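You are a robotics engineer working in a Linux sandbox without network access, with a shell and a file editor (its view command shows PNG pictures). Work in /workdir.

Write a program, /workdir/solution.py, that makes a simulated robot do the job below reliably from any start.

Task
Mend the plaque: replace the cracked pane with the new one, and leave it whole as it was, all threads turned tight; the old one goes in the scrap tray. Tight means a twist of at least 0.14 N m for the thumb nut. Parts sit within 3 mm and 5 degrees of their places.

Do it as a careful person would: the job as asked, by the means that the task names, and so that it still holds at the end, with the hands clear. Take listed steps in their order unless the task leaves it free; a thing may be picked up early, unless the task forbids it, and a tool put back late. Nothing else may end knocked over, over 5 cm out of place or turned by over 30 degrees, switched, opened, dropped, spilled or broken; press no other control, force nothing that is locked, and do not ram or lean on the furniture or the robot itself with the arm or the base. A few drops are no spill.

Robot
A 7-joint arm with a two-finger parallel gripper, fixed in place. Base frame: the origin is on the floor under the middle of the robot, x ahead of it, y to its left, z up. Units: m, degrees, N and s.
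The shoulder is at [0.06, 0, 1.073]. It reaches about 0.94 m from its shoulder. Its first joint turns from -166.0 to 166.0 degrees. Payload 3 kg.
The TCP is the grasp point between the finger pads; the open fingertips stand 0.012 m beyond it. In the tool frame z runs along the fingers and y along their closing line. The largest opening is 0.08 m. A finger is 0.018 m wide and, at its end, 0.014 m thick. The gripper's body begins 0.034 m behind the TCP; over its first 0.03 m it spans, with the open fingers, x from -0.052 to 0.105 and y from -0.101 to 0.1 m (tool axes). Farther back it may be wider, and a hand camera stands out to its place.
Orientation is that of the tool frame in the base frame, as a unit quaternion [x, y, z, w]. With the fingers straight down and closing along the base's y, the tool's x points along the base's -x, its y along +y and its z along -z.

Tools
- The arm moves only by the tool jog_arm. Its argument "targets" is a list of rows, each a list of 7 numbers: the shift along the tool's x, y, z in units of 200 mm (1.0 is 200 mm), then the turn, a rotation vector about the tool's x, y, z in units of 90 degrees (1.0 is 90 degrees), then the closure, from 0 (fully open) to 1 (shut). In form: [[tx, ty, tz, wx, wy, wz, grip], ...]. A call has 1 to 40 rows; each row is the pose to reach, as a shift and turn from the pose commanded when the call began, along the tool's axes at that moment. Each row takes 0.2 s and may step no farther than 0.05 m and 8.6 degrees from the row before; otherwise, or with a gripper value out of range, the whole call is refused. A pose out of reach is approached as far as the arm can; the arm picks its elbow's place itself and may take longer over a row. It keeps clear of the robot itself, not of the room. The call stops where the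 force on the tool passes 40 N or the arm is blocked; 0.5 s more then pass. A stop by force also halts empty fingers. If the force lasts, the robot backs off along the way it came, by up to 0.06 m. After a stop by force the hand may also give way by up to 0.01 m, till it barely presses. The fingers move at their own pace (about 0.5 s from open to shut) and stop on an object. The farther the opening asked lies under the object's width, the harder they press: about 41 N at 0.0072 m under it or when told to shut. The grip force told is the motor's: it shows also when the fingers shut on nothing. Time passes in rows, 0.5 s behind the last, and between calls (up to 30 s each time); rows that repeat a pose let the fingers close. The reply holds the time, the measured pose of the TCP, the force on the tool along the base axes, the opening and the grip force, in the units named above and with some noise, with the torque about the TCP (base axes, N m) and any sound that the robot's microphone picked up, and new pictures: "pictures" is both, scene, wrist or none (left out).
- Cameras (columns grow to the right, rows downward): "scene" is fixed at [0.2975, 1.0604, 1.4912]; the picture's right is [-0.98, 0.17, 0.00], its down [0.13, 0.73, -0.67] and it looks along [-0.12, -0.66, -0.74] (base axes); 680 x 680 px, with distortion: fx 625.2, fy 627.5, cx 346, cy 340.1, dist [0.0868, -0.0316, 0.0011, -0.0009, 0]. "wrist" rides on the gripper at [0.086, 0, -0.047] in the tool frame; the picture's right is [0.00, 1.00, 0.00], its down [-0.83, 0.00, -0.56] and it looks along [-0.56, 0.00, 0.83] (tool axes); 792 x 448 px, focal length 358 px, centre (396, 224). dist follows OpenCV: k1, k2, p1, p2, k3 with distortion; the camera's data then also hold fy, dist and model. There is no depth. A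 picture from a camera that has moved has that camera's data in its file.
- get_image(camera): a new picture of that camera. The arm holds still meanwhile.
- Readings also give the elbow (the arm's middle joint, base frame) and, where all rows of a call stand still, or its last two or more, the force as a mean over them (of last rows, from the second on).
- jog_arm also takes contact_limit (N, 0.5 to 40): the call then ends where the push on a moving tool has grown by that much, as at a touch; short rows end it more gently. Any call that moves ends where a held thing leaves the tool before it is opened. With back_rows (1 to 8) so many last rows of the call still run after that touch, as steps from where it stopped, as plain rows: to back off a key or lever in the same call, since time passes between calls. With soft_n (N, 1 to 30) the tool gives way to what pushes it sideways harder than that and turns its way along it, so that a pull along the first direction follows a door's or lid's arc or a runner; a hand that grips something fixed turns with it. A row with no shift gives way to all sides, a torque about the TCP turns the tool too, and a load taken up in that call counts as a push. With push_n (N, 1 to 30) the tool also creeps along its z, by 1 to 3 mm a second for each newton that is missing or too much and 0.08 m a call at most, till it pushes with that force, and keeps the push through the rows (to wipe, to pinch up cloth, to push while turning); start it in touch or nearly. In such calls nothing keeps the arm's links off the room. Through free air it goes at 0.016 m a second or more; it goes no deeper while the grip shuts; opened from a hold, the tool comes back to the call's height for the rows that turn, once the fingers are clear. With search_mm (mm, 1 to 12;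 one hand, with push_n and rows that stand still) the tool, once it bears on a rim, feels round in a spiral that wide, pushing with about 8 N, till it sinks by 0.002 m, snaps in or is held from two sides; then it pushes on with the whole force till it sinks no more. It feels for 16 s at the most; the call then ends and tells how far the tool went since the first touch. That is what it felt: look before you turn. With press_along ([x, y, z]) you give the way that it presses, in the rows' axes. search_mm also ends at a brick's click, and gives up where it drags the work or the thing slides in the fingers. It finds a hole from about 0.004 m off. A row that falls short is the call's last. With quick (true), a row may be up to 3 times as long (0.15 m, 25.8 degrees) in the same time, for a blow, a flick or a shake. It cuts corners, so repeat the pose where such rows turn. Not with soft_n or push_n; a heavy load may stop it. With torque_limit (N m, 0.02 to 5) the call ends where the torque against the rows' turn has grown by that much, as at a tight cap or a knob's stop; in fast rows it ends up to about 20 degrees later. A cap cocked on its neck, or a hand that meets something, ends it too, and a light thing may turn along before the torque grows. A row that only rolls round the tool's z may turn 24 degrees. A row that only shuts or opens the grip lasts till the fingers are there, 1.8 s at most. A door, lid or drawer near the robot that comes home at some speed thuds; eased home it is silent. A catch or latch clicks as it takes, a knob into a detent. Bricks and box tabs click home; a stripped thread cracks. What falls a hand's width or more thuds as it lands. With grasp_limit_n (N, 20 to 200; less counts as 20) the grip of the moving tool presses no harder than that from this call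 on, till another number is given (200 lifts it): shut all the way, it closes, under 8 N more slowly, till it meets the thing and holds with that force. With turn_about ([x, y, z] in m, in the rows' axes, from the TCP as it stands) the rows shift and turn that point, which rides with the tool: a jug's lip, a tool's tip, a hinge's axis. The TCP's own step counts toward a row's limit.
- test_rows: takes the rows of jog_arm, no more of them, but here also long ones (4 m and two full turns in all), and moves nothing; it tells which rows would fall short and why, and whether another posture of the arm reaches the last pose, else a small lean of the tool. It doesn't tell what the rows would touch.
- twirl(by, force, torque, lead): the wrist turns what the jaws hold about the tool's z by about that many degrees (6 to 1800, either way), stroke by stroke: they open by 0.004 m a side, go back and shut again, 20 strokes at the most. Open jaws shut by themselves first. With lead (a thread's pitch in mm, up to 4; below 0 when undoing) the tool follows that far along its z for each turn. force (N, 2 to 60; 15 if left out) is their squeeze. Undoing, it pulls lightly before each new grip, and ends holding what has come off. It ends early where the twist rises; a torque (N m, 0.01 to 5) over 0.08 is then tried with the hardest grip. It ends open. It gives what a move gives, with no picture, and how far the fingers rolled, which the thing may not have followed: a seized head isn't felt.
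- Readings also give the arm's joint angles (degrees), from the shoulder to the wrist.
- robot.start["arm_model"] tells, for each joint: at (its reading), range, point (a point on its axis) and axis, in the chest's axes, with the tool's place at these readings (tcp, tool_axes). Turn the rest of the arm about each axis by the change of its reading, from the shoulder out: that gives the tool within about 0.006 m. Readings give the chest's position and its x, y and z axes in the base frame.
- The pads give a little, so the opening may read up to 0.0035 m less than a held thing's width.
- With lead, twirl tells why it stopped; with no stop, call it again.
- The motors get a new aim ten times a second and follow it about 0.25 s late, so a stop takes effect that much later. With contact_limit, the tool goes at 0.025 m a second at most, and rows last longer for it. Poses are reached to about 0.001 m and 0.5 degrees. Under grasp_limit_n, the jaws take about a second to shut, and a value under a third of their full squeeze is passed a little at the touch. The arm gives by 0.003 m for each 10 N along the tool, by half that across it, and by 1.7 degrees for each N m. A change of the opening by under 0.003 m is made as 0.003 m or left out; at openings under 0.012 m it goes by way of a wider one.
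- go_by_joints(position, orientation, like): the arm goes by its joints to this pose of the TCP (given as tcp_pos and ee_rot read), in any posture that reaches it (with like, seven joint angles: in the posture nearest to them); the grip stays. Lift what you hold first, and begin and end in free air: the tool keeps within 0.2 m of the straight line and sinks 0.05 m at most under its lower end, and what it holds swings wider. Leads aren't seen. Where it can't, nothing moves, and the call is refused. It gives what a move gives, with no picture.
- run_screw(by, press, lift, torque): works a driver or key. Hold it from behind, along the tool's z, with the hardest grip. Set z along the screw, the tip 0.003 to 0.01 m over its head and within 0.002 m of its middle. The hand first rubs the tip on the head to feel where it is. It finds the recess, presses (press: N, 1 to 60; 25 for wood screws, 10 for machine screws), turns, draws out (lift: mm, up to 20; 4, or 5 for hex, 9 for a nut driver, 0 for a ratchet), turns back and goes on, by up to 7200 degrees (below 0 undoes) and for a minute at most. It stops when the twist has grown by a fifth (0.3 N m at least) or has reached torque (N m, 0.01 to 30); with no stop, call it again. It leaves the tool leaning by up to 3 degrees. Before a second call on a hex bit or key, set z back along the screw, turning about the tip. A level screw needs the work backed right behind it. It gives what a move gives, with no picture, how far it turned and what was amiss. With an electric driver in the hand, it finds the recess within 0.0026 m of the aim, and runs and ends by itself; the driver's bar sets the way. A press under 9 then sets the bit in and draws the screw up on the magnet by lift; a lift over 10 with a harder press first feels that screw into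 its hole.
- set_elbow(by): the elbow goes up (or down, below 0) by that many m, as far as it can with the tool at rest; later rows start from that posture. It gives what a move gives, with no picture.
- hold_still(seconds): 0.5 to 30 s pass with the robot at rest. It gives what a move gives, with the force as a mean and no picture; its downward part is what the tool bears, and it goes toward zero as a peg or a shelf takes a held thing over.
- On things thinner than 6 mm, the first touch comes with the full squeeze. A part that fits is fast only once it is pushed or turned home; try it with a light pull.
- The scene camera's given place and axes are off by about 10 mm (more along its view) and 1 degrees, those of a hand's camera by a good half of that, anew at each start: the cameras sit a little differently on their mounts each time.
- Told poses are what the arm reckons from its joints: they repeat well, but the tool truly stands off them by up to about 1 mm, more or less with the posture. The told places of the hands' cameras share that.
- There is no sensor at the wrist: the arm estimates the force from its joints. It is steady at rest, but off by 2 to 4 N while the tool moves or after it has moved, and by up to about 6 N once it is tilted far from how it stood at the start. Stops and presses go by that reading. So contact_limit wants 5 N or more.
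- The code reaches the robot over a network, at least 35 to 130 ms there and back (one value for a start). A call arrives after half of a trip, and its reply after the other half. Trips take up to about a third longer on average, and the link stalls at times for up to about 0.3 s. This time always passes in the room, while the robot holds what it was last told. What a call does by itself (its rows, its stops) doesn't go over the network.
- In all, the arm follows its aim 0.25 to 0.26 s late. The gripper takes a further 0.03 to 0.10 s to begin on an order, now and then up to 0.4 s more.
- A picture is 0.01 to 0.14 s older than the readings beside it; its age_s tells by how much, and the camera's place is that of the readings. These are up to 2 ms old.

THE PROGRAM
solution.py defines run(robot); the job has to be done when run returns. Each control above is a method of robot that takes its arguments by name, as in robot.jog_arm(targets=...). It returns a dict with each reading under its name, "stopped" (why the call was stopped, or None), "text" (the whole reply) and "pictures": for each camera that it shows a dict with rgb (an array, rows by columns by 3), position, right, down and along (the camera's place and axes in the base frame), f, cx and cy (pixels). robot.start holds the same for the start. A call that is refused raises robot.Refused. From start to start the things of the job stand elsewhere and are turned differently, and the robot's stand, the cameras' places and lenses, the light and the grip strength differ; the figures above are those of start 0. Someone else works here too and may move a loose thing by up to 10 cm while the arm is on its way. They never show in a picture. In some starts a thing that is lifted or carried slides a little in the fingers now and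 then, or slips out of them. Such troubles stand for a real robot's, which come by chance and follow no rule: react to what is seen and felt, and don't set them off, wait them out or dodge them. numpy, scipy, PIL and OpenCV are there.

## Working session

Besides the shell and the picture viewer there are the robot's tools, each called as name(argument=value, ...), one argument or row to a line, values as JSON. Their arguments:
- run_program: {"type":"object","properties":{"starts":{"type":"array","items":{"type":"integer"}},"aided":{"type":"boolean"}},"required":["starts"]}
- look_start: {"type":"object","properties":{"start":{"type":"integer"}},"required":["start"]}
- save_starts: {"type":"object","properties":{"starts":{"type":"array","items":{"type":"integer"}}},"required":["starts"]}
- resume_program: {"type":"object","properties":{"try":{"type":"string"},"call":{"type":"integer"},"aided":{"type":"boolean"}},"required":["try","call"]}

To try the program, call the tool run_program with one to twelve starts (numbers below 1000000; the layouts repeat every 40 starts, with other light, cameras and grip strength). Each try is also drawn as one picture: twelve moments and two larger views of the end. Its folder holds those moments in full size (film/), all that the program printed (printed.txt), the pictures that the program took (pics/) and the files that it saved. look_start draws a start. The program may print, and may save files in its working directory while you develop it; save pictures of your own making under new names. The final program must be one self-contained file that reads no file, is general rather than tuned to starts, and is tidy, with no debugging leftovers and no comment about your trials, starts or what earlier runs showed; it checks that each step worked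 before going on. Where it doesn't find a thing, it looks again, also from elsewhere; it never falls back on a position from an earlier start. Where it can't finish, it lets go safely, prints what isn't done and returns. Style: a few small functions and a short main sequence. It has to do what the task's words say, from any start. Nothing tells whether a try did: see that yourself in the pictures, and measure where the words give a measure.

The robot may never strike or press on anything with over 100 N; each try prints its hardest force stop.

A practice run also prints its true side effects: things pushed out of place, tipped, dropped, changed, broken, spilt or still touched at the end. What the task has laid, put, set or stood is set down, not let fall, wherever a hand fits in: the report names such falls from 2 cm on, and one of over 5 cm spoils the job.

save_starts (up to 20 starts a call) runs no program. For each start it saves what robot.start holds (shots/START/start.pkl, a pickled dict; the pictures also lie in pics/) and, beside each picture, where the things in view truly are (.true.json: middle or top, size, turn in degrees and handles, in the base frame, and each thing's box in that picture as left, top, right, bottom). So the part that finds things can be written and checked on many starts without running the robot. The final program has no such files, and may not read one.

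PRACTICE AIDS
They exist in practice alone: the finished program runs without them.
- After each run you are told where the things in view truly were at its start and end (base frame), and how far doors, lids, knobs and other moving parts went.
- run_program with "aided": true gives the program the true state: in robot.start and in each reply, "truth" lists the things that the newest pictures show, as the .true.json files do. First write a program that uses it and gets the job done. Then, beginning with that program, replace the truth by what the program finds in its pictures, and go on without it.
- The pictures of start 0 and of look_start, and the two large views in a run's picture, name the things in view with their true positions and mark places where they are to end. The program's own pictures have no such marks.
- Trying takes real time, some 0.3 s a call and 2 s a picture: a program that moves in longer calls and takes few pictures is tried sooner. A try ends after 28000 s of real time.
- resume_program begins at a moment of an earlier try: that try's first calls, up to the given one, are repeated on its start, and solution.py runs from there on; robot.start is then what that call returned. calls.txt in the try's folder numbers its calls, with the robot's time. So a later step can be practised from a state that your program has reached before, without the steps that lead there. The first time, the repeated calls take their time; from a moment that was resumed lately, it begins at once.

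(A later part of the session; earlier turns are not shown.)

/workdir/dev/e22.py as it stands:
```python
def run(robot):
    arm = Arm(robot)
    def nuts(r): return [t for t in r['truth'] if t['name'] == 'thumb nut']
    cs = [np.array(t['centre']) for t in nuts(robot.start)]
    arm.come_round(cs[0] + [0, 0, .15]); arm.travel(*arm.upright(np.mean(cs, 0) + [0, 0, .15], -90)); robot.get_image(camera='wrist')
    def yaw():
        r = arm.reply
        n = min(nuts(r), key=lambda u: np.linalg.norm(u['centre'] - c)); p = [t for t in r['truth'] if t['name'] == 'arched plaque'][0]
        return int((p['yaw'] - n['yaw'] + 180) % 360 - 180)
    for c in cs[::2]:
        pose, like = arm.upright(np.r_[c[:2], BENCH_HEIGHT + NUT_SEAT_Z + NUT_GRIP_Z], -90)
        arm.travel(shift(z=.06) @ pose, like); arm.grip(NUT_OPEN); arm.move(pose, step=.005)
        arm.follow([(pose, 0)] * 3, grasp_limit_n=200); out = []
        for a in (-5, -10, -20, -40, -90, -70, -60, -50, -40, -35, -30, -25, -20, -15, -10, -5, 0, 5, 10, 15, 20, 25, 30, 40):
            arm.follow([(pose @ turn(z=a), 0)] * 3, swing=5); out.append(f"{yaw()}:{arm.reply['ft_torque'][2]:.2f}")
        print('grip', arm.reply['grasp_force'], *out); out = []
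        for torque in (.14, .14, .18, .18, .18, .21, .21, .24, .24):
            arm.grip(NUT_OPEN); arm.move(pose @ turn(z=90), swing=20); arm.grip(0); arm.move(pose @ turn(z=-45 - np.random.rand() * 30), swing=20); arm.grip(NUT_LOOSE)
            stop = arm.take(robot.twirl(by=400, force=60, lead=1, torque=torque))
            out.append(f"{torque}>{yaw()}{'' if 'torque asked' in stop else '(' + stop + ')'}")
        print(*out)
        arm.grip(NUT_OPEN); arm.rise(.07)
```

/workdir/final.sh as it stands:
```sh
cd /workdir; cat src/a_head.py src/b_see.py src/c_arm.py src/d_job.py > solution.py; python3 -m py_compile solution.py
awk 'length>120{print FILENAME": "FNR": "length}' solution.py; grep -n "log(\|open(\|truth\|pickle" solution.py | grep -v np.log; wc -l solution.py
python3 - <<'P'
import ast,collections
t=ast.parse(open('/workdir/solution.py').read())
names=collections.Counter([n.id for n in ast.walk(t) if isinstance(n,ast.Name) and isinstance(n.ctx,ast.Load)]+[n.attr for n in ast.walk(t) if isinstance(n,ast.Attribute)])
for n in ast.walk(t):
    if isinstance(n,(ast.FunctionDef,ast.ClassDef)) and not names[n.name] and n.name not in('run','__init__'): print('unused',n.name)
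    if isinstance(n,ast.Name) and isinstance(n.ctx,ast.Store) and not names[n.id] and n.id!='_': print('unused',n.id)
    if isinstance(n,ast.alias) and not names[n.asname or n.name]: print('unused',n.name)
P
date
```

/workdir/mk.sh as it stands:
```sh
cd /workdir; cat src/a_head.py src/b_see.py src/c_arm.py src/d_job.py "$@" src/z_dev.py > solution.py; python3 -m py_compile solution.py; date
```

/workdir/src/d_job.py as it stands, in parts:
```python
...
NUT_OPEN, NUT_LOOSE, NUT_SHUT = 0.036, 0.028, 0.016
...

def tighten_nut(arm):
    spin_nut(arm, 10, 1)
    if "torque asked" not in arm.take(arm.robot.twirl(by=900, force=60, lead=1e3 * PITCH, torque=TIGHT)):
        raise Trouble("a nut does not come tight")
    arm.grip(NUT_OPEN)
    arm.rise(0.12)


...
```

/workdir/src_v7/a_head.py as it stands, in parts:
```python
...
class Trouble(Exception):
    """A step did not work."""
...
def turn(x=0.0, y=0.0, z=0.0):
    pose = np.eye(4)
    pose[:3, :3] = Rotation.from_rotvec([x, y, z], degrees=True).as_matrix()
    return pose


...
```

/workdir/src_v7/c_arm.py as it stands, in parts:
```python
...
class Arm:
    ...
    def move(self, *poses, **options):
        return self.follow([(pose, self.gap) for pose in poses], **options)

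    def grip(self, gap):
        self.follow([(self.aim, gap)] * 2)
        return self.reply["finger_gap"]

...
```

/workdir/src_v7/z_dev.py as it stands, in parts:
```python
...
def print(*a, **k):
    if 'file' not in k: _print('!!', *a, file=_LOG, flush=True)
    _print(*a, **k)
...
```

run_program(
  starts=[3035,3033],
  aided=true,
)

```text
start 3035: the program ran to its end; ended at 514 s after 171 calls; force stops 0; side effects: none; picture: runs/077_start3035/film.png
truly, at the start (base frame, m): new pane middle [0.332, 0.742, 0.752], turned -45.0 degrees; thumb nut middle [0.39, 0.586, 0.765], turned -45.0 degrees; thumb nut middle [0.458, 0.518, 0.765], turned -45.0 degrees; thumb nut middle [0.522, 0.65, 0.765], turned -45.0 degrees; cracked pane middle [0.473, 0.601, 0.756], turned -45.0 degrees; scrap top [0.643, 0.432, 0.724], turned -45.0 degrees; brass hanger middle [0.811, 0.196, 0.735], turned -45.0 degrees; wall bumper middle [0.828, 0.247, 0.735], turned -45.0 degrees
truly, at the end (base frame, m): new pane middle [0.332, 0.742, 0.752], turned -45.0 degrees; thumb nut middle [0.39, 0.585, 0.765], turned -47.0 degrees; thumb nut middle [0.458, 0.517, 0.765], turned -45.0 degrees; thumb nut middle [0.523, 0.649, 0.765], turned -48.0 degrees; cracked pane middle [0.474, 0.601, 0.756], turned -45.0 degrees; arched plaque middle [0.474, 0.601, 0.742], turned -45.0 degrees; scrap tray middle [0.643, 0.432, 0.733], turned -45.0 degrees; large picture frame middle [0.781, 0.711, 0.727], turned 138.0 degrees; grey frame glass middle [0.781, 0.711, 0.727], turned 138.0 degrees; spotted backing board middle [0.781, 0.711, 0.724], turned 138.0 degrees; silver pickup picture middle [0.559, 0.947, 0.72], its own corners [[0.399, 0.94, 0.72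], [0.524, 0.79, 0.72], [0.719, 0.954, 0.72], [0.594, 1.104, 0.72]], 100% lying open; purple brochure page middle [0.582, 0.953, 0.72], its own corners [[0.542, 0.781, 0.72], [0.756, 0.977, 0.72], [0.621, 1.124, 0.72], [0.407, 0.928, 0.721]], 100% lying open; black pickup picture middle [0.593, 0.957, 0.721], its own corners [[0.562, 0.778, 0.72], [0.772, 0.988, 0.72], [0.624, 1.136, 0.72], [0.414, 0.926, 0.721]], 100% lying open
grip 32.1 -5:0.14 -10:0.11 -19:0.13 -40:0.22 -90:0.14 -70:0.09 -60:0.07 -50:0.18 -40:0.17 -35:-0.01 -30:0.00 -25:0.03 -20:0.04 -15:0.17 -10:0.16 -5:0.23 0:0.32 4:0.17 3:0.18 3:0.09 4:0.09 4:0.17 5:0.22 6:0.08
0.14>2 0.14>-3 0.18>0 0.18>0 0.18>2 0.21>0 0.21>0 0.24>2 0.24>1
grip 31.7 -5:-0.01 -11:0.13 -20:0.24 -41:0.15 -90:-0.05 -70:0.20 -61:0.20 -51:0.08 -41:0.13 -36:0.16 -31:0.14 -26:-0.03 -21:0.04 -16:0.13 -11:0.19 -6:0.21 -1:0.29 2:0.24 3:0.15 4:0.30 4:0.31 4:0.34 4:0.27 5:0.35
0.14>-1 0.14>-2 0.18>0 0.18>2 0.18>1 0.21>2 0.21>2 0.24>4 0.24>3

start 3033: the program ran to its end; ended at 496 s after 171 calls; force stops 0; side effects: none; picture: runs/077_start3033/film.png
truly, at the start (base frame, m): new pane middle [0.297, 0.778, 0.752], turned -45.0 degrees; thumb nut middle [0.355, 0.621, 0.765], turned -45.0 degrees; thumb nut middle [0.423, 0.553, 0.765], turned -45.0 degrees; thumb nut middle [0.487, 0.685, 0.765], turned -45.0 degrees; cracked pane middle [0.438, 0.636, 0.756], turned -45.0 degrees; scrap top [0.608, 0.467, 0.724], turned -45.0 degrees
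truly, at the end (base frame, m): new pane middle [0.297, 0.778, 0.752], turned -45.0 degrees; thumb nut middle [0.355, 0.621, 0.765], turned -48.0 degrees; thumb nut middle [0.424, 0.553, 0.765], turned -44.0 degrees; thumb nut middle [0.487, 0.686, 0.765], turned -48.0 degrees; cracked pane middle [0.439, 0.637, 0.756], turned -45.0 degrees; scrap top [0.608, 0.467, 0.724], turned -45.0 degrees; arched plaque middle [0.439, 0.637, 0.742], turned -45.0 degrees; scrap tray middle [0.608, 0.467, 0.733], turned -45.0 degrees; large picture frame middle [0.746, 0.746, 0.727], turned 138.0 degrees; grey frame glass middle [0.746, 0.746, 0.727], turned 138.0 degrees; spotted backing board middle [0.746, 0.746, 0.724], turned 138.0 degrees; silver pickup picture middle [0.524, 0.982, 0.72], its own corners [[0.364, 0.975, 0.72], [0.489, 0.826, 0.72], [0.684, 0.989, 0.72], [0.559, 1.139, 0.72]], 100% lying open; purple brochure page middle [0.547, 0.988, 0.72], its own corners [[0.507, 0.816, 0.72], [0.721, 1.012, 0.72], [0.586, 1.16, 0.72], [0.372, 0.964, 0.721]], 100% lying open; black pickup picture middle [0.558, 0.992, 0.721], its own corners [[0.527, 0.813, 0.72], [0.737, 1.023, 0.72], [0.589, 1.171, 0.72], [0.379, 0.961, 0.721]], 100% lying open
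grip 45.0 -5:-0.15 -10:-0.11 -20:-0.10 -40:0.01 -90:-0.08 -70:-0.09 -60:-0.25 -50:-0.02 -40:0.02 -35:0.05 -30:0.00 -25:-0.09 -20:0.07 -15:0.06 -10:0.16 -5:0.09 0:0.15 4:0.28 7:0.17 8:0.12 7:0.09 7:0.12 8:0.25 10:0.05
0.14>2 0.14>1 0.18>2 0.18>0 0.18>9 0.21>5 0.21>2 0.24>6 0.24>5
grip 43.5 -5:-0.08 -11:-0.16 -21:-0.04 -41:-0.07 -90:-0.12 -71:-0.05 -61:0.08 -51:-0.17 -41:-0.14 -36:-0.21 -31:-0.12 -26:-0.22 -21:-0.10 -16:-0.11 -11:-0.10 -6:-0.13 -1:0.04 4:0.14 7:0.29 8:0.15 8:0.19 9:0.10 10:0.20 10:0.26
0.14>0 0.14>3 0.18>3 0.18>4 0.18>3 0.21>3 0.21>7 0.24>4 0.24>3
```

```bash
cd /workdir && cp solution_v7.py solution.py
```

```text
(no output)
```

```bash
cd /workdir && grep -h -i "sound\|crack" runs/07[67]*/log.txt | head -5; python3 - <<'E'
p='src/d_job.py'; s=open(p).read()
s=s.replace('''def tighten_nut(arm):
''','''def tighten_nut(arm):
    """Run the nut down to the torque; as the arm feels that only roughly, nip it up till the pads slip."""
''')
s=s.replace('''        raise Trouble("a nut does not come tight")
''','''        raise Trouble("a nut does not come tight")
    arm.grip(0)
    arm.move(arm.aim @ turn(z=18), swing=4)
''')
open(p,'w').write(s)
s=open('dev/e22.py').read()
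a=s.index("        for a in (-5"); b=s.index("        for torque in")
s=s[:a]+"        print('grip', arm.reply['grasp_force'])\n"+s[b:]
s=s.replace("(.14, .14, .18, .18, .18, .21, .21, .24, .24)","[.18] * 5")
s=s.replace("        print(*out)\n","            arm.grip(0); arm.move(arm.aim @ turn(z=18), swing=4); arm.grip(NUT_OPEN); out.append(f'>>{yaw()} |')\n        print(*out)\n")
open('dev/e23.py','w').write(s)
E
./mk.sh dev/e23.py
```

```text
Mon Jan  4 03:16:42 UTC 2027
```

run_program(
  starts=[3035,3033,4022],
  aided=true,
)

```text
start 3035: the program ran to its end; ended at 298 s after 105 calls; force stops 0; side effects: none; picture: runs/078_start3035/film.png
truly, at the start (base frame, m): new pane middle [0.332, 0.742, 0.752], turned -45.0 degrees; thumb nut middle [0.39, 0.586, 0.765], turned -45.0 degrees; thumb nut middle [0.458, 0.518, 0.765], turned -45.0 degrees; thumb nut middle [0.522, 0.65, 0.765], turned -45.0 degrees; cracked pane middle [0.473, 0.601, 0.756], turned -45.0 degrees; scrap top [0.643, 0.432, 0.724], turned -45.0 degrees; brass hanger middle [0.811, 0.196, 0.735], turned -45.0 degrees; wall bumper middle [0.828, 0.247, 0.735], turned -45.0 degrees
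truly, at the end (base frame, m): new pane middle [0.332, 0.742, 0.752], turned -45.0 degrees; thumb nut middle [0.39, 0.587, 0.765], turned -52.0 degrees; thumb nut middle [0.458, 0.518, 0.765], turned -46.0 degrees; thumb nut middle [0.524, 0.649, 0.765], turned -51.0 degrees; cracked pane middle [0.474, 0.601, 0.756], turned -46.0 degrees; arched plaque middle [0.474, 0.601, 0.742], turned -46.0 degrees; scrap tray middle [0.643, 0.432, 0.733], turned -45.0 degrees; large picture frame middle [0.781, 0.711, 0.727], turned 138.0 degrees; grey frame glass middle [0.781, 0.711, 0.727], turned 138.0 degrees; spotted backing board middle [0.781, 0.711, 0.724], turned 138.0 degrees; silver pickup picture middle [0.559, 0.947, 0.72], its own corners [[0.399, 0.94, 0.72], [0.524, 0.79, 0.72], [0.719, 0.954, 0.72], [0.594, 1.104, 0.72]], 100% lying open; purple brochure page middle [0.582, 0.953, 0.72], its own corners [[0.542, 0.781, 0.72], [0.756, 0.977, 0.72], [0.621, 1.124, 0.72], [0.407, 0.928, 0.721]], 100% lying open; black pickup picture middle [0.593, 0.957, 0.721], its own corners [[0.562, 0.778, 0.72], [0.772, 0.988, 0.72], [0.624, 1.136, 0.72], [0.414, 0.926, 0.721]], 100% lying open
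grip 32.2
0.18>2 >>6 | 0.18>6 >>7 | 0.18>2 >>5 | 0.18>3 >>5 | 0.18>5 >>6 |
grip 31.3
0.18>0 >>5 | 0.18>1 >>6 | 0.18>-1 >>5 | 0.18>-1 >>4 | 0.18>-1 >>5 |

start 3033: the program ran to its end; ended at 284 s after 105 calls; force stops 0; side effects: none; picture: runs/078_start3033/film.png
truly, at the start (base frame, m): new pane middle [0.297, 0.778, 0.752], turned -45.0 degrees; thumb nut middle [0.355, 0.621, 0.765], turned -45.0 degrees; thumb nut middle [0.423, 0.553, 0.765], turned -45.0 degrees; thumb nut middle [0.487, 0.685, 0.765], turned -45.0 degrees; cracked pane middle [0.438, 0.636, 0.756], turned -45.0 degrees; scrap top [0.608, 0.467, 0.724], turned -45.0 degrees
truly, at the end (base frame, m): new pane middle [0.297, 0.778, 0.752], turned -45.0 degrees; thumb nut middle [0.355, 0.622, 0.765], turned -56.0 degrees; thumb nut middle [0.422, 0.553, 0.765], turned -45.0 degrees; thumb nut middle [0.488, 0.685, 0.765], turned -54.0 degrees; cracked pane middle [0.438, 0.636, 0.756], turned -46.0 degrees; scrap top [0.608, 0.467, 0.724], turned -45.0 degrees; arched plaque middle [0.438, 0.636, 0.742], turned -46.0 degrees; scrap tray middle [0.608, 0.467, 0.733], turned -45.0 degrees; large picture frame middle [0.746, 0.746, 0.727], turned 138.0 degrees; grey frame glass middle [0.746, 0.746, 0.727], turned 138.0 degrees; spotted backing board middle [0.746, 0.746, 0.724], turned 138.0 degrees; silver pickup picture middle [0.524, 0.982, 0.72], its own corners [[0.364, 0.975, 0.72], [0.489, 0.826, 0.72], [0.684, 0.989, 0.72], [0.559, 1.139, 0.72]], 100% lying open; purple brochure page middle [0.547, 0.988, 0.72], its own corners [[0.507, 0.816, 0.72], [0.721, 1.012, 0.72], [0.586, 1.16, 0.72], [0.372, 0.964, 0.721]], 100% lying open; black pickup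 picture middle [0.558, 0.992, 0.721], its own corners [[0.527, 0.813, 0.72], [0.737, 1.023, 0.72], [0.589, 1.171, 0.72], [0.379, 0.961, 0.721]], 100% lying open
grip 43.6
0.18>-1 >>9 | 0.18>4 >>10 | 0.18>3 >>11 | 0.18>4 >>10 | 0.18>3 >>11 |
grip 43.9
0.18>2 >>8 | 0.18>1 >>9 | 0.18>7 >>8 | 0.18>1 >>9 | 0.18>1 >>8 |

start 4022: the program ran to its end; ended at 286 s after 105 calls; force stops 0; side effects: none; picture: runs/078_start4022/film.png
truly, at the start (base frame, m): new pane middle [0.332, 0.672, 0.752], turned -45.0 degrees; thumb nut middle [0.39, 0.515, 0.765], turned -45.0 degrees; thumb nut middle [0.458, 0.447, 0.765], turned -45.0 degrees; thumb nut middle [0.523, 0.579, 0.765], turned -45.0 degrees; cracked pane middle [0.474, 0.53, 0.756], turned -45.0 degrees; scrap top [0.643, 0.361, 0.724], turned -45.0 degrees; brass hanger middle [0.811, 0.125, 0.735], turned -45.0 degrees
truly, at the end (base frame, m): new pane middle [0.332, 0.672, 0.752], turned -45.0 degrees; thumb nut middle [0.391, 0.516, 0.765], turned -50.0 degrees; thumb nut middle [0.458, 0.447, 0.765], turned -46.0 degrees; thumb nut middle [0.523, 0.579, 0.765], turned -50.0 degrees; cracked pane middle [0.474, 0.53, 0.756], turned -46.0 degrees; arched plaque middle [0.474, 0.531, 0.742], turned -46.0 degrees; scrap tray middle [0.643, 0.361, 0.733], turned -45.0 degrees; large picture frame middle [0.781, 0.64, 0.727], turned 138.0 degrees; grey frame glass middle [0.781, 0.64, 0.727], turned 138.0 degrees; spotted backing board middle [0.781, 0.64, 0.724], turned 138.0 degrees; silver pickup picture middle [0.559, 0.876, 0.72], its own corners [[0.399, 0.869, 0.72], [0.524, 0.719, 0.72], [0.72, 0.883, 0.72], [0.594, 1.033, 0.72]], 100% lying open; purple brochure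 page middle [0.582, 0.882, 0.72], its own corners [[0.543, 0.71, 0.72], [0.756, 0.906, 0.72], [0.621, 1.053, 0.72], [0.407, 0.858, 0.721]], 100% lying open; black pickup picture middle [0.593, 0.886, 0.721], its own corners [[0.562, 0.707, 0.72], [0.773, 0.917, 0.72], [0.624, 1.065, 0.72], [0.414, 0.855, 0.721]], 100% lying open
grip 44.6
0.18>-5 >>6 | 0.18>2 >>4 | 0.18>-4 >>4 | 0.18>1 >>6 | 0.18>4 >>4 |
grip 44.8
0.18>1 >>6 | 0.18>7 >>7 | 0.18>6 >>6 | 0.18>-1 >>6 | 0.18>2 >>4 |
```

```bash
cd /workdir && sh final.sh; grep -h -i "sound\|crack" runs/078*/log.txt | head -5
```

```text
1061 solution.py
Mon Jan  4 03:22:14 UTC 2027
```

```bash
cd /workdir && sed -i 's/arm.move(arm.aim @ turn(z=18), swing=4)/arm.move(arm.aim @ turn(z=30), swing=4)/' src/d_job.py && sh final.sh && cp -r src src_v8 && cp solution.py solution_v8.py && diff solution_v7.py solution.py
```

```text
1061 solution.py
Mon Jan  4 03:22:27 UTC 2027
722a723
>     """Run the nut down to the torque; as the arm feels that only roughly, nip it up till the pads slip."""
725a727,728
>     arm.grip(0)
>     arm.move(arm.aim @ turn(z=30), swing=4)
```

run_program(
  starts=[4024,4025,4026,4027,4028,4029,4030,4031,4032,4033,4034,4035],
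)

```text
start 4024: the program ran to its end; ended at 1009 s after 325 calls; force stops 0; side effects: none; picture: runs/079_start4024/film.png
truly, at the start (base frame, m): new pane middle [0.297, 0.778, 0.752], turned -45.0 degrees; thumb nut middle [0.355, 0.621, 0.765], turned -45.0 degrees; thumb nut middle [0.423, 0.553, 0.765], turned -45.0 degrees; thumb nut middle [0.487, 0.685, 0.765], turned -45.0 degrees; cracked pane middle [0.438, 0.636, 0.756], turned -45.0 degrees; scrap top [0.608, 0.467, 0.724], turned -45.0 degrees
truly, at the end (base frame, m): new pane middle [0.438, 0.635, 0.756], turned -46.0 degrees; thumb nut middle [0.355, 0.62, 0.765], turned -44.0 degrees; thumb nut middle [0.423, 0.552, 0.765], turned -46.0 degrees; thumb nut middle [0.487, 0.685, 0.765], turned -9.0 degrees; cracked pane middle [0.625, 0.482, 0.726], turned -45.0 degrees; scrap top [0.612, 0.471, 0.724], turned -45.0 degrees; arched plaque middle [0.438, 0.636, 0.742], turned -45.0 degrees; scrap tray middle [0.612, 0.471, 0.733], turned -45.0 degrees; large picture frame middle [0.746, 0.746, 0.727], turned 138.0 degrees; grey frame glass middle [0.746, 0.746, 0.727], turned 138.0 degrees; spotted backing board middle [0.746, 0.746, 0.724], turned 138.0 degrees; silver pickup picture middle [0.524, 0.982, 0.72], its own corners [[0.364, 0.975, 0.72], [0.489, 0.826, 0.72], [0.684, 0.989, 0.72], [0.559, 1.139, 0.72]], 100% lying open; purple brochure page middle [0.547, 0.988, 0.72], its own corners [[0.507, 0.816, 0.72], [0.721, 1.012, 0.72], [0.586, 1.16, 0.72], [0.372, 0.964, 0.721]], 100% lying open; black pickup picture middle [0.558, 0.992, 0.721], its own corners [[0.527, 0.813, 0.72], [0.737, 1.023, 0.72], [0.589, 1.171, 0.72], [0.379, 0.961, 0.721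]], 100% lying open
fit_nut: a nut is no longer where it was seen
The plaque is mended.

start 4025: the program ran to its end; ended at 964 s after 296 calls; force stops 0; side effects: none; picture: runs/079_start4025/film.png
truly, at the start (base frame, m): new pane middle [0.226, 0.778, 0.752], turned -45.0 degrees; thumb nut middle [0.284, 0.621, 0.765], turned -45.0 degrees; thumb nut middle [0.352, 0.553, 0.765], turned -45.0 degrees; thumb nut middle [0.416, 0.685, 0.765], turned -45.0 degrees; cracked pane middle [0.367, 0.636, 0.756], turned -45.0 degrees; scrap top [0.537, 0.467, 0.724], turned -45.0 degrees
truly, at the end (base frame, m): new pane middle [0.368, 0.637, 0.756], turned -45.0 degrees; thumb nut middle [0.284, 0.622, 0.765], turned -46.0 degrees; thumb nut middle [0.351, 0.553, 0.765], turned -23.0 degrees; thumb nut middle [0.417, 0.685, 0.765], turned -22.0 degrees; cracked pane middle [0.552, 0.484, 0.726], turned -45.0 degrees; scrap top [0.541, 0.471, 0.724], turned -45.0 degrees; arched plaque middle [0.368, 0.636, 0.742], turned -46.0 degrees; scrap tray middle [0.541, 0.471, 0.733], turned -45.0 degrees; large picture frame middle [0.675, 0.746, 0.727], turned 138.0 degrees; grey frame glass middle [0.675, 0.746, 0.727], turned 138.0 degrees; spotted backing board middle [0.675, 0.746, 0.724], turned 138.0 degrees; silver pickup picture middle [0.453, 0.982, 0.72], its own corners [[0.293, 0.975, 0.72], [0.418, 0.826, 0.72], [0.613, 0.99, 0.72], [0.488, 1.139, 0.72]], 100% lying open; purple brochure page middle [0.475, 0.988, 0.72], its own corners [[0.436, 0.816, 0.72], [0.65, 1.012, 0.72], [0.515, 1.16, 0.72], [0.301, 0.964, 0.721]], 100% lying open; black pickup picture middle [0.487, 0.992, 0.721], its own corners [[0.456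, 0.813, 0.72], [0.666, 1.023, 0.72], [0.517, 1.172, 0.72], [0.308, 0.961, 0.721]], 100% lying open
The plaque is mended.

start 4026: the program ran to its end; ended at 1095 s after 338 calls; force stops 0; side effects: none; picture: runs/079_start4026/film.png
truly, at the start (base frame, m): new pane middle [0.332, 0.742, 0.752], turned -45.0 degrees; thumb nut middle [0.39, 0.585, 0.765], turned -45.0 degrees; thumb nut middle [0.458, 0.518, 0.765], turned -45.0 degrees; thumb nut middle [0.523, 0.65, 0.765], turned -45.0 degrees; cracked pane middle [0.474, 0.601, 0.756], turned -45.0 degrees; scrap top [0.643, 0.431, 0.724], turned -45.0 degrees; brass hanger middle [0.811, 0.196, 0.735], turned -45.0 degrees; scrap tray middle [0.643, 0.431, 0.733], turned -45.0 degrees; wall bumper middle [0.828, 0.247, 0.735], turned -45.0 degrees
truly, at the end (base frame, m): new pane middle [0.473, 0.6, 0.756], turned -46.0 degrees; thumb nut middle [0.39, 0.586, 0.765], turned -49.0 degrees; thumb nut middle [0.457, 0.518, 0.765], turned -10.0 degrees; thumb nut middle [0.523, 0.649, 0.765], turned -25.0 degrees; cracked pane middle [0.664, 0.438, 0.726], turned -47.0 degrees; scrap top [0.645, 0.433, 0.724], turned -45.0 degrees; arched plaque middle [0.474, 0.601, 0.742], turned -45.0 degrees; scrap tray middle [0.645, 0.433, 0.733], turned -45.0 degrees; large picture frame middle [0.781, 0.711, 0.727], turned 138.0 degrees; grey frame glass middle [0.781, 0.711, 0.727], turned 138.0 degrees; spotted backing board middle [0.781, 0.711, 0.724], turned 138.0 degrees; silver pickup picture middle [0.559, 0.947, 0.72], its own corners [[0.399, 0.94, 0.72], [0.524, 0.79, 0.72], [0.72, 0.954, 0.72], [0.594, 1.103, 0.72]], 100% lying open; purple brochure page middle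 [0.582, 0.952, 0.72], its own corners [[0.543, 0.781, 0.72], [0.756, 0.977, 0.72], [0.621, 1.124, 0.72], [0.407, 0.928, 0.721]], 100% lying open; black pickup picture middle [0.593, 0.957, 0.721], its own corners [[0.562, 0.777, 0.72], [0.773, 0.987, 0.72], [0.624, 1.136, 0.72], [0.414, 0.926, 0.721]], 100% lying open
scrap_old_pane: stopped in row 7: the held thing left the tool; the commanded pose is now the measured one
The plaque is mended.

start 4027: the program ran to its end; ended at 936 s after 284 calls; force stops 0; side effects: none; picture: runs/079_start4027/film.png
truly, at the start (base frame, m): new pane middle [0.191, 0.742, 0.752], turned -45.0 degrees; thumb nut middle [0.249, 0.586, 0.765], turned -45.0 degrees; thumb nut middle [0.317, 0.518, 0.765], turned -45.0 degrees; thumb nut middle [0.381, 0.65, 0.765], turned -45.0 degrees; cracked pane middle [0.332, 0.601, 0.756], turned -45.0 degrees; scrap top [0.502, 0.432, 0.724], turned -45.0 degrees; arched plaque middle [0.332, 0.601, 0.742], turned -45.0 degrees; scrap tray middle [0.502, 0.432, 0.733], turned -45.0 degrees
truly, at the end (base frame, m): new pane middle [0.332, 0.602, 0.756], turned -46.0 degrees; thumb nut middle [0.248, 0.586, 0.765], turned -53.0 degrees; thumb nut middle [0.316, 0.518, 0.765], turned -24.0 degrees; thumb nut middle [0.381, 0.649, 0.765], turned -47.0 degrees; cracked pane middle [0.518, 0.447, 0.726], turned -45.0 degrees; scrap top [0.506, 0.435, 0.724], turned -45.0 degrees; arched plaque middle [0.332, 0.601, 0.742], turned -45.0 degrees; scrap tray middle [0.506, 0.435, 0.733], turned -45.0 degrees; large picture frame middle [0.64, 0.711, 0.727], turned 138.0 degrees; grey frame glass middle [0.64, 0.711, 0.727], turned 138.0 degrees; spotted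 backing board middle [0.64, 0.711, 0.724], turned 138.0 degrees; silver pickup picture middle [0.418, 0.947, 0.72], its own corners [[0.257, 0.94, 0.72], [0.383, 0.79, 0.72], [0.578, 0.954, 0.72], [0.452, 1.104, 0.72]], 100% lying open; purple brochure page middle [0.44, 0.953, 0.72], its own corners [[0.401, 0.781, 0.72], [0.615, 0.977, 0.72], [0.479, 1.124, 0.72], [0.266, 0.928, 0.721]], 100% lying open; black pickup picture middle [0.451, 0.957, 0.721], its own corners [[0.421, 0.778, 0.72], [0.631, 0.988, 0.72], [0.482, 1.136, 0.72], [0.272, 0.926, 0.721]], 100% lying open
The plaque is mended.

start 4028: the program ran to its end; ended at 912 s after 284 calls; force stops 0; side effects: none; picture: runs/079_start4028/film.png
truly, at the start (base frame, m): new pane middle [0.262, 0.742, 0.752], turned -45.0 degrees; thumb nut middle [0.32, 0.585, 0.765], turned -45.0 degrees; thumb nut middle [0.387, 0.518, 0.765], turned -45.0 degrees; thumb nut middle [0.452, 0.65, 0.765], turned -45.0 degrees; cracked pane middle [0.403, 0.601, 0.756], turned -45.0 degrees; scrap top [0.573, 0.431, 0.724], turned -45.0 degrees; scrap tray middle [0.573, 0.431, 0.733], turned -45.0 degrees; brass hanger middle [0.74, 0.196, 0.735], turned -45.0 degrees; wall bumper middle [0.757, 0.247, 0.735], turned -45.0 degrees; arched plaque middle [0.403, 0.601, 0.742], turned -45.0 degrees
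truly, at the end (base frame, m): new pane middle [0.404, 0.602, 0.756], turned -46.0 degrees; thumb nut middle [0.32, 0.587, 0.765], turned -48.0 degrees; thumb nut middle [0.387, 0.518, 0.765], turned -18.0 degrees; thumb nut middle [0.453, 0.65, 0.765], turned -20.0 degrees; cracked pane middle [0.589, 0.447, 0.726], turned -45.0 degrees; scrap top [0.576, 0.435, 0.724], turned -45.0 degrees; arched plaque middle [0.404, 0.601, 0.742], turned -46.0 degrees; scrap tray middle [0.576, 0.435, 0.733], turned -45.0 degrees; large picture frame middle [0.711, 0.711, 0.727], turned 138.0 degrees; grey frame glass middle [0.711, 0.711, 0.727], turned 138.0 degrees; spotted backing board middle [0.711, 0.711, 0.724], turned 138.0 degrees; silver pickup picture middle [0.489, 0.947, 0.72], its own corners [[0.328, 0.94, 0.72], [0.454, 0.79, 0.72], [0.649, 0.954, 0.72], [0.524, 1.103, 0.72]], 100% lying open; purple brochure page middle [0.511, 0.952, 0.72], its own corners [[0.472, 0.781, 0.72], [0.686, 0.977, 0.72], [0.551, 1.124, 0.72], [0.337, 0.928, 0.721]], 100% lying open; black pickup picture middle [0.523, 0.957, 0.721], its own corners [[0.492, 0.777, 0.72], [0.702, 0.987, 0.72], [0.553, 1.136, 0.72], [0.343, 0.926, 0.721]], 100% lying open
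The plaque is mended.

start 4029: the program ran to its end; ended at 924 s after 284 calls; force stops 0; side effects: none; picture: runs/079_start4029/film.png
truly, at the start (base frame, m): new pane middle [0.191, 0.672, 0.752], turned -45.0 degrees; thumb nut middle [0.249, 0.515, 0.765], turned -45.0 degrees; thumb nut middle [0.317, 0.447, 0.765], turned -45.0 degrees; thumb nut middle [0.381, 0.579, 0.765], turned -45.0 degrees; cracked pane middle [0.332, 0.53, 0.756], turned -45.0 degrees; scrap top [0.502, 0.361, 0.724], turned -45.0 degrees; arched plaque middle [0.332, 0.53, 0.742], turned -45.0 degrees
truly, at the end (base frame, m): new pane middle [0.333, 0.531, 0.756], turned -46.0 degrees; thumb nut middle [0.249, 0.516, 0.765], turned -47.0 degrees; thumb nut middle [0.316, 0.447, 0.765], turned -19.0 degrees; thumb nut middle [0.382, 0.579, 0.765], turned -20.0 degrees; cracked pane middle [0.518, 0.377, 0.726], turned -45.0 degrees; scrap top [0.506, 0.365, 0.724], turned -45.0 degrees; arched plaque middle [0.333, 0.531, 0.742], turned -45.0 degrees; scrap tray middle [0.506, 0.365, 0.733], turned -45.0 degrees; large picture frame middle [0.64, 0.64, 0.727], turned 138.0 degrees; grey frame glass middle [0.64, 0.64, 0.727], turned 138.0 degrees; spotted backing board middle [0.64, 0.64, 0.724], turned 138.0 degrees; silver pickup picture middle [0.418, 0.876, 0.72], its own corners [[0.258, 0.869, 0.72], [0.383, 0.719, 0.72], [0.578, 0.883, 0.72], [0.453, 1.033, 0.72]], 100% lying open; purple brochure page middle [0.441, 0.882, 0.72], its own corners [[0.401, 0.71, 0.72], [0.615, 0.906, 0.72], [0.48, 1.053, 0.72], [0.266, 0.858, 0.721]], 100% lying open; black pickup picture middle [0.452, 0.886, 0.721], its own corners [[0.421, 0.707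, 0.72], [0.631, 0.917, 0.72], [0.483, 1.065, 0.72], [0.273, 0.855, 0.721]], 100% lying open
The plaque is mended.

start 4030: the program ran to its end; ended at 940 s after 284 calls; force stops 0; side effects: none; picture: runs/079_start4030/film.png
truly, at the start (base frame, m): new pane middle [0.155, 0.778, 0.752], turned -45.0 degrees; thumb nut middle [0.213, 0.621, 0.765], turned -45.0 degrees; thumb nut middle [0.281, 0.553, 0.765], turned -45.0 degrees; thumb nut middle [0.346, 0.685, 0.765], turned -45.0 degrees; cracked pane middle [0.297, 0.636, 0.756], turned -45.0 degrees; scrap top [0.467, 0.467, 0.724], turned -45.0 degrees
truly, at the end (base frame, m): new pane middle [0.298, 0.637, 0.756], turned -46.0 degrees; thumb nut middle [0.214, 0.622, 0.765], turned -48.0 degrees; thumb nut middle [0.281, 0.553, 0.765], turned -24.0 degrees; thumb nut middle [0.347, 0.685, 0.765], turned -25.0 degrees; cracked pane middle [0.482, 0.483, 0.726], turned -45.0 degrees; scrap top [0.47, 0.471, 0.724], turned -45.0 degrees; arched plaque middle [0.297, 0.637, 0.742], turned -46.0 degrees; scrap tray middle [0.47, 0.471, 0.733], turned -45.0 degrees; large picture frame middle [0.604, 0.746, 0.727], turned 138.0 degrees; grey frame glass middle [0.604, 0.746, 0.727], turned 138.0 degrees; spotted backing board middle [0.604, 0.746, 0.724], turned 138.0 degrees; silver pickup picture middle [0.382, 0.982, 0.72], its own corners [[0.222, 0.975, 0.72], [0.347, 0.826, 0.72], [0.542, 0.99, 0.72], [0.417, 1.139, 0.72]], 100% lying open; purple brochure page middle [0.405, 0.988, 0.72], its own corners [[0.366, 0.816, 0.72], [0.579, 1.012, 0.72], [0.444, 1.16, 0.72], [0.23, 0.964, 0.721]], 100% lying open; black pickup picture middle [0.416, 0.992, 0.721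], its own corners [[0.385, 0.813, 0.72], [0.595, 1.023, 0.72], [0.447, 1.171, 0.72], [0.237, 0.961, 0.721]], 100% lying open
The plaque is mended.

start 4031: the program ran to its end; ended at 909 s after 284 calls; force stops 0; side effects: none; picture: runs/079_start4031/film.png
truly, at the start (base frame, m): new pane middle [0.332, 0.672, 0.752], turned -45.0 degrees; thumb nut middle [0.39, 0.515, 0.765], turned -45.0 degrees; thumb nut middle [0.458, 0.447, 0.765], turned -45.0 degrees; thumb nut middle [0.522, 0.579, 0.765], turned -45.0 degrees; cracked pane middle [0.473, 0.53, 0.756], turned -45.0 degrees; scrap top [0.643, 0.361, 0.724], turned -45.0 degrees
truly, at the end (base frame, m): new pane middle [0.474, 0.531, 0.756], turned -46.0 degrees; thumb nut middle [0.39, 0.516, 0.765], turned -53.0 degrees; thumb nut middle [0.457, 0.447, 0.765], turned -17.0 degrees; thumb nut middle [0.523, 0.579, 0.765], turned -22.0 degrees; cracked pane middle [0.659, 0.377, 0.726], turned -45.0 degrees; scrap top [0.647, 0.365, 0.724], turned -45.0 degrees; arched plaque middle [0.474, 0.531, 0.742], turned -46.0 degrees; scrap tray middle [0.647, 0.365, 0.733], turned -45.0 degrees; large picture frame middle [0.781, 0.64, 0.727], turned 138.0 degrees; grey frame glass middle [0.781, 0.64, 0.727], turned 138.0 degrees; spotted backing board middle [0.781, 0.64, 0.724], turned 138.0 degrees; silver pickup picture middle [0.559, 0.876, 0.72], its own corners [[0.399, 0.869, 0.72], [0.524, 0.72, 0.72], [0.719, 0.884, 0.72], [0.594, 1.033, 0.72]], 100% lying open; purple brochure page middle [0.582, 0.882, 0.72], its own corners [[0.542, 0.71, 0.72], [0.756, 0.906, 0.72], [0.621, 1.054, 0.72], [0.407, 0.858, 0.721]], 100% lying open; black pickup picture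 middle [0.593, 0.886, 0.721], its own corners [[0.562, 0.707, 0.72], [0.772, 0.917, 0.72], [0.624, 1.065, 0.72], [0.414, 0.855, 0.721]], 100% lying open
The plaque is mended.

start 4032: the program ran to its end; ended at 944 s after 312 calls; force stops 0; side effects: none; picture: runs/079_start4032/film.png
truly, at the start (base frame, m): new pane middle [0.261, 0.672, 0.752], turned -45.0 degrees; thumb nut middle [0.319, 0.515, 0.765], turned -45.0 degrees; thumb nut middle [0.387, 0.447, 0.765], turned -45.0 degrees; thumb nut middle [0.452, 0.579, 0.765], turned -45.0 degrees; cracked pane middle [0.403, 0.53, 0.756], turned -45.0 degrees; scrap top [0.573, 0.361, 0.724], turned -45.0 degrees; arched plaque middle [0.403, 0.53, 0.742], turned -45.0 degrees
truly, at the end (base frame, m): new pane middle [0.404, 0.531, 0.756], turned -45.0 degrees; thumb nut middle [0.32, 0.516, 0.765], turned -49.0 degrees; thumb nut middle [0.387, 0.448, 0.765], turned -53.0 degrees; thumb nut middle [0.453, 0.579, 0.765], turned -23.0 degrees; cracked pane middle [0.59, 0.376, 0.726], turned -45.0 degrees; scrap top [0.577, 0.366, 0.724], turned -45.0 degrees; arched plaque middle [0.403, 0.531, 0.742], turned -46.0 degrees; scrap tray middle [0.577, 0.366, 0.733], turned -45.0 degrees; large picture frame middle [0.71, 0.64, 0.727], turned 138.0 degrees; grey frame glass middle [0.71, 0.64, 0.727], turned 138.0 degrees; spotted backing board middle [0.71, 0.64, 0.724], turned 138.0 degrees; silver pickup picture middle [0.488, 0.876, 0.72], its own corners [[0.328, 0.869, 0.72], [0.453, 0.72, 0.72], [0.649, 0.884, 0.72], [0.523, 1.033, 0.72]], 100% lying open; purple brochure page middle [0.511, 0.882, 0.72], its own corners [[0.472, 0.71, 0.72], [0.685, 0.906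, 0.72], [0.55, 1.054, 0.72], [0.336, 0.858, 0.721]], 100% lying open; black pickup picture middle [0.522, 0.886, 0.721], its own corners [[0.492, 0.707, 0.72], [0.701, 0.917, 0.72], [0.553, 1.065, 0.72], [0.343, 0.855, 0.721]], 100% lying open
fit_nut: a nut is no longer where it was seen
The plaque is mended.

start 4033: the program ran to its end; ended at 933 s after 298 calls; force stops 1, the hardest at 40 N; side effects: none; picture: runs/079_start4033/film.png
truly, at the start (base frame, m): new pane middle [0.297, 0.778, 0.752], turned -45.0 degrees; thumb nut middle [0.355, 0.621, 0.765], turned -45.0 degrees; thumb nut middle [0.423, 0.553, 0.765], turned -45.0 degrees; thumb nut middle [0.487, 0.685, 0.765], turned -45.0 degrees; cracked pane middle [0.438, 0.636, 0.756], turned -45.0 degrees; scrap top [0.608, 0.467, 0.724], turned -45.0 degrees; arched plaque middle [0.438, 0.637, 0.742], turned -45.0 degrees; scrap tray middle [0.608, 0.467, 0.733], turned -45.0 degrees
truly, at the end (base frame, m): new pane middle [0.439, 0.636, 0.756], turned -45.0 degrees; thumb nut middle [0.355, 0.621, 0.765], turned -54.0 degrees; thumb nut middle [0.422, 0.553, 0.765], turned -21.0 degrees; thumb nut middle [0.487, 0.685, 0.765], turned -17.0 degrees; cracked pane middle [0.624, 0.482, 0.726], turned -45.0 degrees; scrap top [0.612, 0.471, 0.724], turned -45.0 degrees; arched plaque middle [0.438, 0.636, 0.742], turned -45.0 degrees; scrap tray middle [0.612, 0.471, 0.733], turned -45.0 degrees; large picture frame middle [0.746, 0.746, 0.727], turned 138.0 degrees; grey frame glass middle [0.746, 0.746, 0.727], turned 138.0 degrees; spotted backing board middle [0.746, 0.746, 0.724], turned 138.0 degrees; silver pickup picture middle [0.524, 0.982,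 0.72], its own corners [[0.363, 0.975, 0.72], [0.489, 0.826, 0.72], [0.684, 0.99, 0.72], [0.559, 1.139, 0.72]], 100% lying open; purple brochure page middle [0.546, 0.988, 0.72], its own corners [[0.507, 0.816, 0.72], [0.721, 1.012, 0.72], [0.585, 1.16, 0.72], [0.372, 0.964, 0.721]], 100% lying open; black pickup picture middle [0.558, 0.992, 0.721], its own corners [[0.527, 0.813, 0.72], [0.737, 1.023, 0.72], [0.588, 1.172, 0.72], [0.378, 0.961, 0.721]], 100% lying open
The plaque is mended.

start 4034: the program ran to its end; ended at 959 s after 284 calls; force stops 0; side effects: none; picture: runs/079_start4034/film.png
truly, at the start (base frame, m): new pane middle [0.226, 0.778, 0.752], turned -45.0 degrees; thumb nut middle [0.284, 0.621, 0.765], turned -45.0 degrees; thumb nut middle [0.352, 0.553, 0.765], turned -45.0 degrees; thumb nut middle [0.416, 0.685, 0.765], turned -45.0 degrees; cracked pane middle [0.368, 0.636, 0.756], turned -45.0 degrees; scrap top [0.537, 0.467, 0.724], turned -45.0 degrees; scrap tray middle [0.537, 0.467, 0.733], turned -45.0 degrees; brass hanger middle [0.705, 0.231, 0.735], turned -45.0 degrees; wall bumper middle [0.722, 0.282, 0.735], turned -45.0 degrees; wall bumper middle [0.756, 0.248, 0.735], turned -45.0 degrees
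truly, at the end (base frame, m): new pane middle [0.368, 0.635, 0.756], turned -46.0 degrees; thumb nut middle [0.285, 0.622, 0.765], turned -48.0 degrees; thumb nut middle [0.352, 0.553, 0.765], turned -23.0 degrees; thumb nut middle [0.418, 0.684, 0.765], turned -22.0 degrees; cracked pane middle [0.553, 0.482, 0.726], turned -45.0 degrees; scrap top [0.541, 0.47, 0.724], turned -45.0 degrees; arched plaque middle [0.368, 0.636, 0.742], turned -46.0 degrees; scrap tray middle [0.541, 0.47, 0.733], turned -45.0 degrees; large picture frame middle [0.675, 0.746, 0.727], turned 138.0 degrees; grey frame glass middle [0.675, 0.746, 0.727], turned 138.0 degrees; spotted backing board middle [0.675, 0.746, 0.724], turned 138.0 degrees; silver pickup picture middle [0.453, 0.982, 0.72], its own corners [[0.293, 0.975, 0.72], [0.418, 0.826, 0.72], [0.614, 0.989, 0.72], [0.488, 1.139, 0.72]], 100% lying open; purple brochure page middle [0.476, 0.988, 0.72], its own corners [[0.437, 0.816, 0.72], [0.65, 1.012, 0.72], [0.515, 1.16, 0.72], [0.301, 0.964, 0.721]], 100% lying open; black pickup picture middle [0.487, 0.992, 0.721], its own corners [[0.456, 0.813, 0.72], [0.666, 1.023, 0.72], [0.518, 1.171, 0.72], [0.308, 0.961, 0.721]], 100% lying open
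The plaque is mended.

start 4035: the program ran to its end; ended at 923 s after 284 calls; force stops 0; side effects: none; picture: runs/079_start4035/film.png
truly, at the start (base frame, m): new pane middle [0.332, 0.742, 0.752], turned -45.0 degrees; thumb nut middle [0.39, 0.585, 0.765], turned -45.0 degrees; thumb nut middle [0.458, 0.518, 0.765], turned -45.0 degrees; thumb nut middle [0.523, 0.65, 0.765], turned -45.0 degrees; cracked pane middle [0.474, 0.601, 0.756], turned -45.0 degrees; scrap top [0.643, 0.431, 0.724], turned -45.0 degrees
truly, at the end (base frame, m): new pane middle [0.474, 0.601, 0.756], turned -45.0 degrees; thumb nut middle [0.39, 0.586, 0.765], turned -49.0 degrees; thumb nut middle [0.458, 0.517, 0.765], turned -19.0 degrees; thumb nut middle [0.522, 0.649, 0.765], turned -22.0 degrees; cracked pane middle [0.659, 0.448, 0.726], turned -45.0 degrees; scrap top [0.648, 0.436, 0.724], turned -45.0 degrees; arched plaque middle [0.473, 0.601, 0.742], turned -45.0 degrees; scrap tray middle [0.648, 0.436, 0.733], turned -45.0 degrees; large picture frame middle [0.781, 0.711, 0.727], turned 138.0 degrees; grey frame glass middle [0.781, 0.711, 0.727], turned 138.0 degrees; spotted backing board middle [0.781, 0.711, 0.724], turned 138.0 degrees; silver pickup picture middle [0.559, 0.947, 0.72], its own corners [[0.399, 0.94, 0.72], [0.524, 0.79, 0.72], [0.72, 0.954, 0.72], [0.594, 1.103, 0.72]], 100% lying open; purple brochure page middle [0.582, 0.952, 0.72], its own corners [[0.543, 0.781, 0.72], [0.756, 0.977, 0.72], [0.621, 1.124, 0.72], [0.407, 0.928, 0.721]], 100% lying open; black pickup picture middle [0.593, 0.957, 0.721], its own corners [[0.562, 0.777, 0.72], [0.773, 0.987, 0.72], [0.624, 1.136, 0.72], [0.414, 0.926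, 0.721]], 100% lying open
The plaque is mended.
```

View /workdir/runs/079_start4026/film.png

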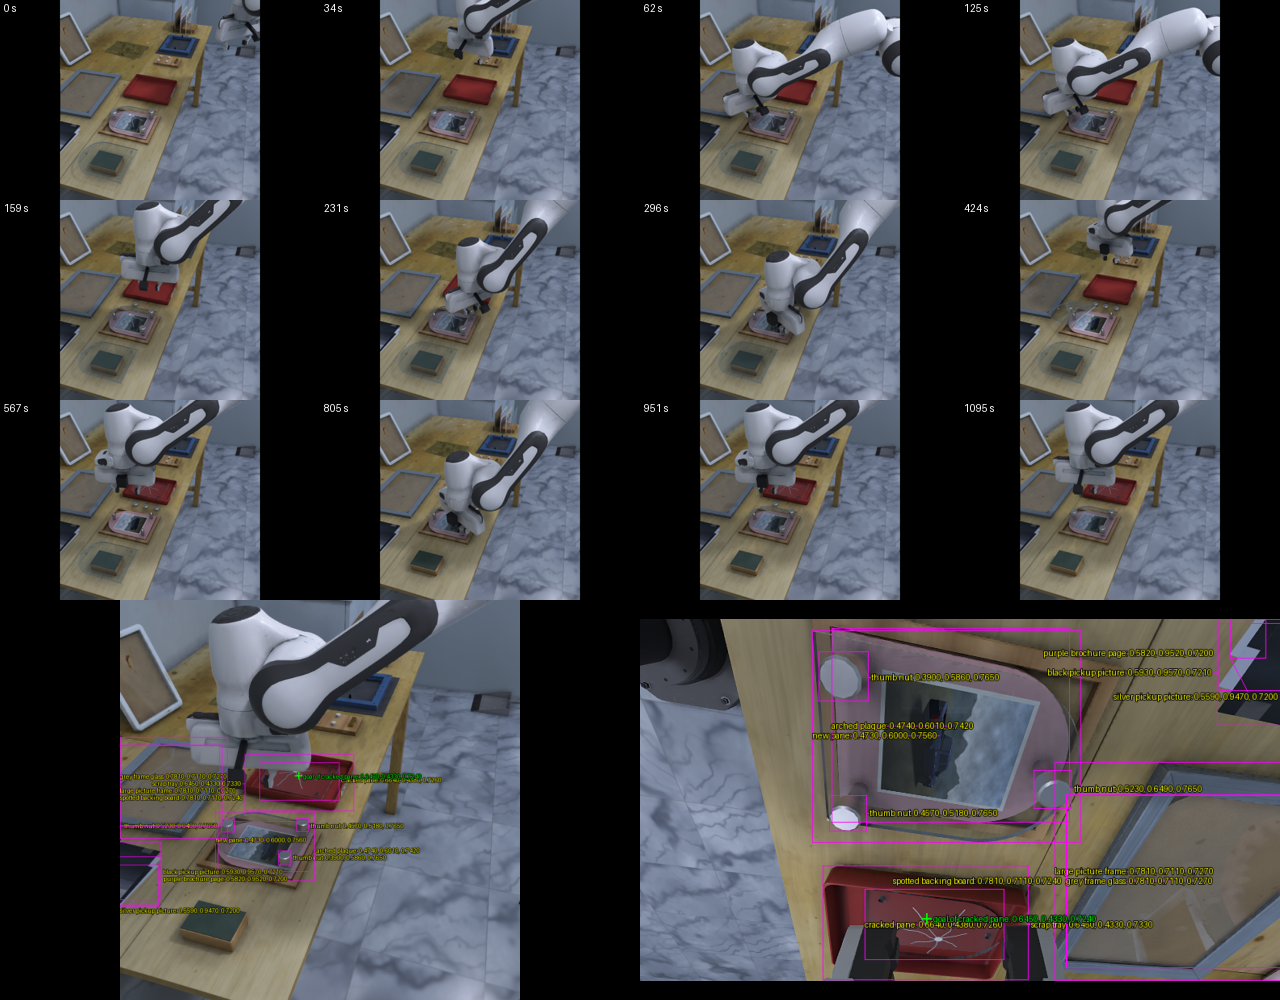

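```bash
cd /workdir && for n in 4033 4035 4025; do awk '{printf "%s", substr($4,1,2)=="go"?"T":substr($4,1,1)}' runs/079_start$n/calls.txt | cut -c130-215; done; sed -n 160,190p runs/079_start4033/calls.txt | tr '\n' ';'
```

```text
gTgTgTgTgTgTgTgTjjjjjjjTgTgTjjjjjjjjjjjjjTgTgTgTgTjjjjjjjTgTgTgTgTgTgTgTgTjjgjjjjjjjjj
gTgTgTgTgTgTgTjjjjjjjTgTgTjjjjjjjjjjjjjTgTgTgTgTgTgTgTgTgTgTjjgjjjjjjjjjjjtjjjjTgTgTgT
gTgTgTgTgTgTgTjjjjjjjTgTgTjjjjjjjjjjjjjTgTgTgTgTjjjjjjjTgTgTgTgTgTgTgTgTjjgjjjjjjjjjjj
160 476.1 s jog_arm;161 477.0 s jog_arm;162 478.2 s jog_arm;163 480.9 s jog_arm;164 482.1 s jog_arm;165 484.6 s jog_arm;166 486.6 s jog_arm;167 489.8 s jog_arm;168 491.9 s jog_arm;169 493.4 s jog_arm;170 495.4 s jog_arm;171 498.6 s go_by_joints;172 498.6 s get_image;173 503.6 s go_by_joints;174 503.6 s get_image;175 504.4 s go_by_joints;176 504.5 s get_image;177 509.5 s go_by_joints;178 509.5 s get_image;179 515.0 s go_by_joints;180 515.9 s jog_arm;181 517.1 s jog_arm;182 522.0 s jog_arm;183 523.2 s jog_arm;184 524.0 s jog_arm;185 525.2 s jog_arm;186 526.8 s jog_arm;187 529.5 s go_by_joints;188 529.6 s get_image;189 534.6 s go_by_joints;190 534.6 s get_image;
```

```bash
cd /workdir && cat > solution.py <<'E'
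def run(robot):
    r = robot.start
    print(r['tcp_pos'], r['contact_force'], r['stopped'], [(t['centre'], t['tilt']) for t in r.get('truth', []) if t['name'] == 'new pane'])
E
```

```text
(no output)
```

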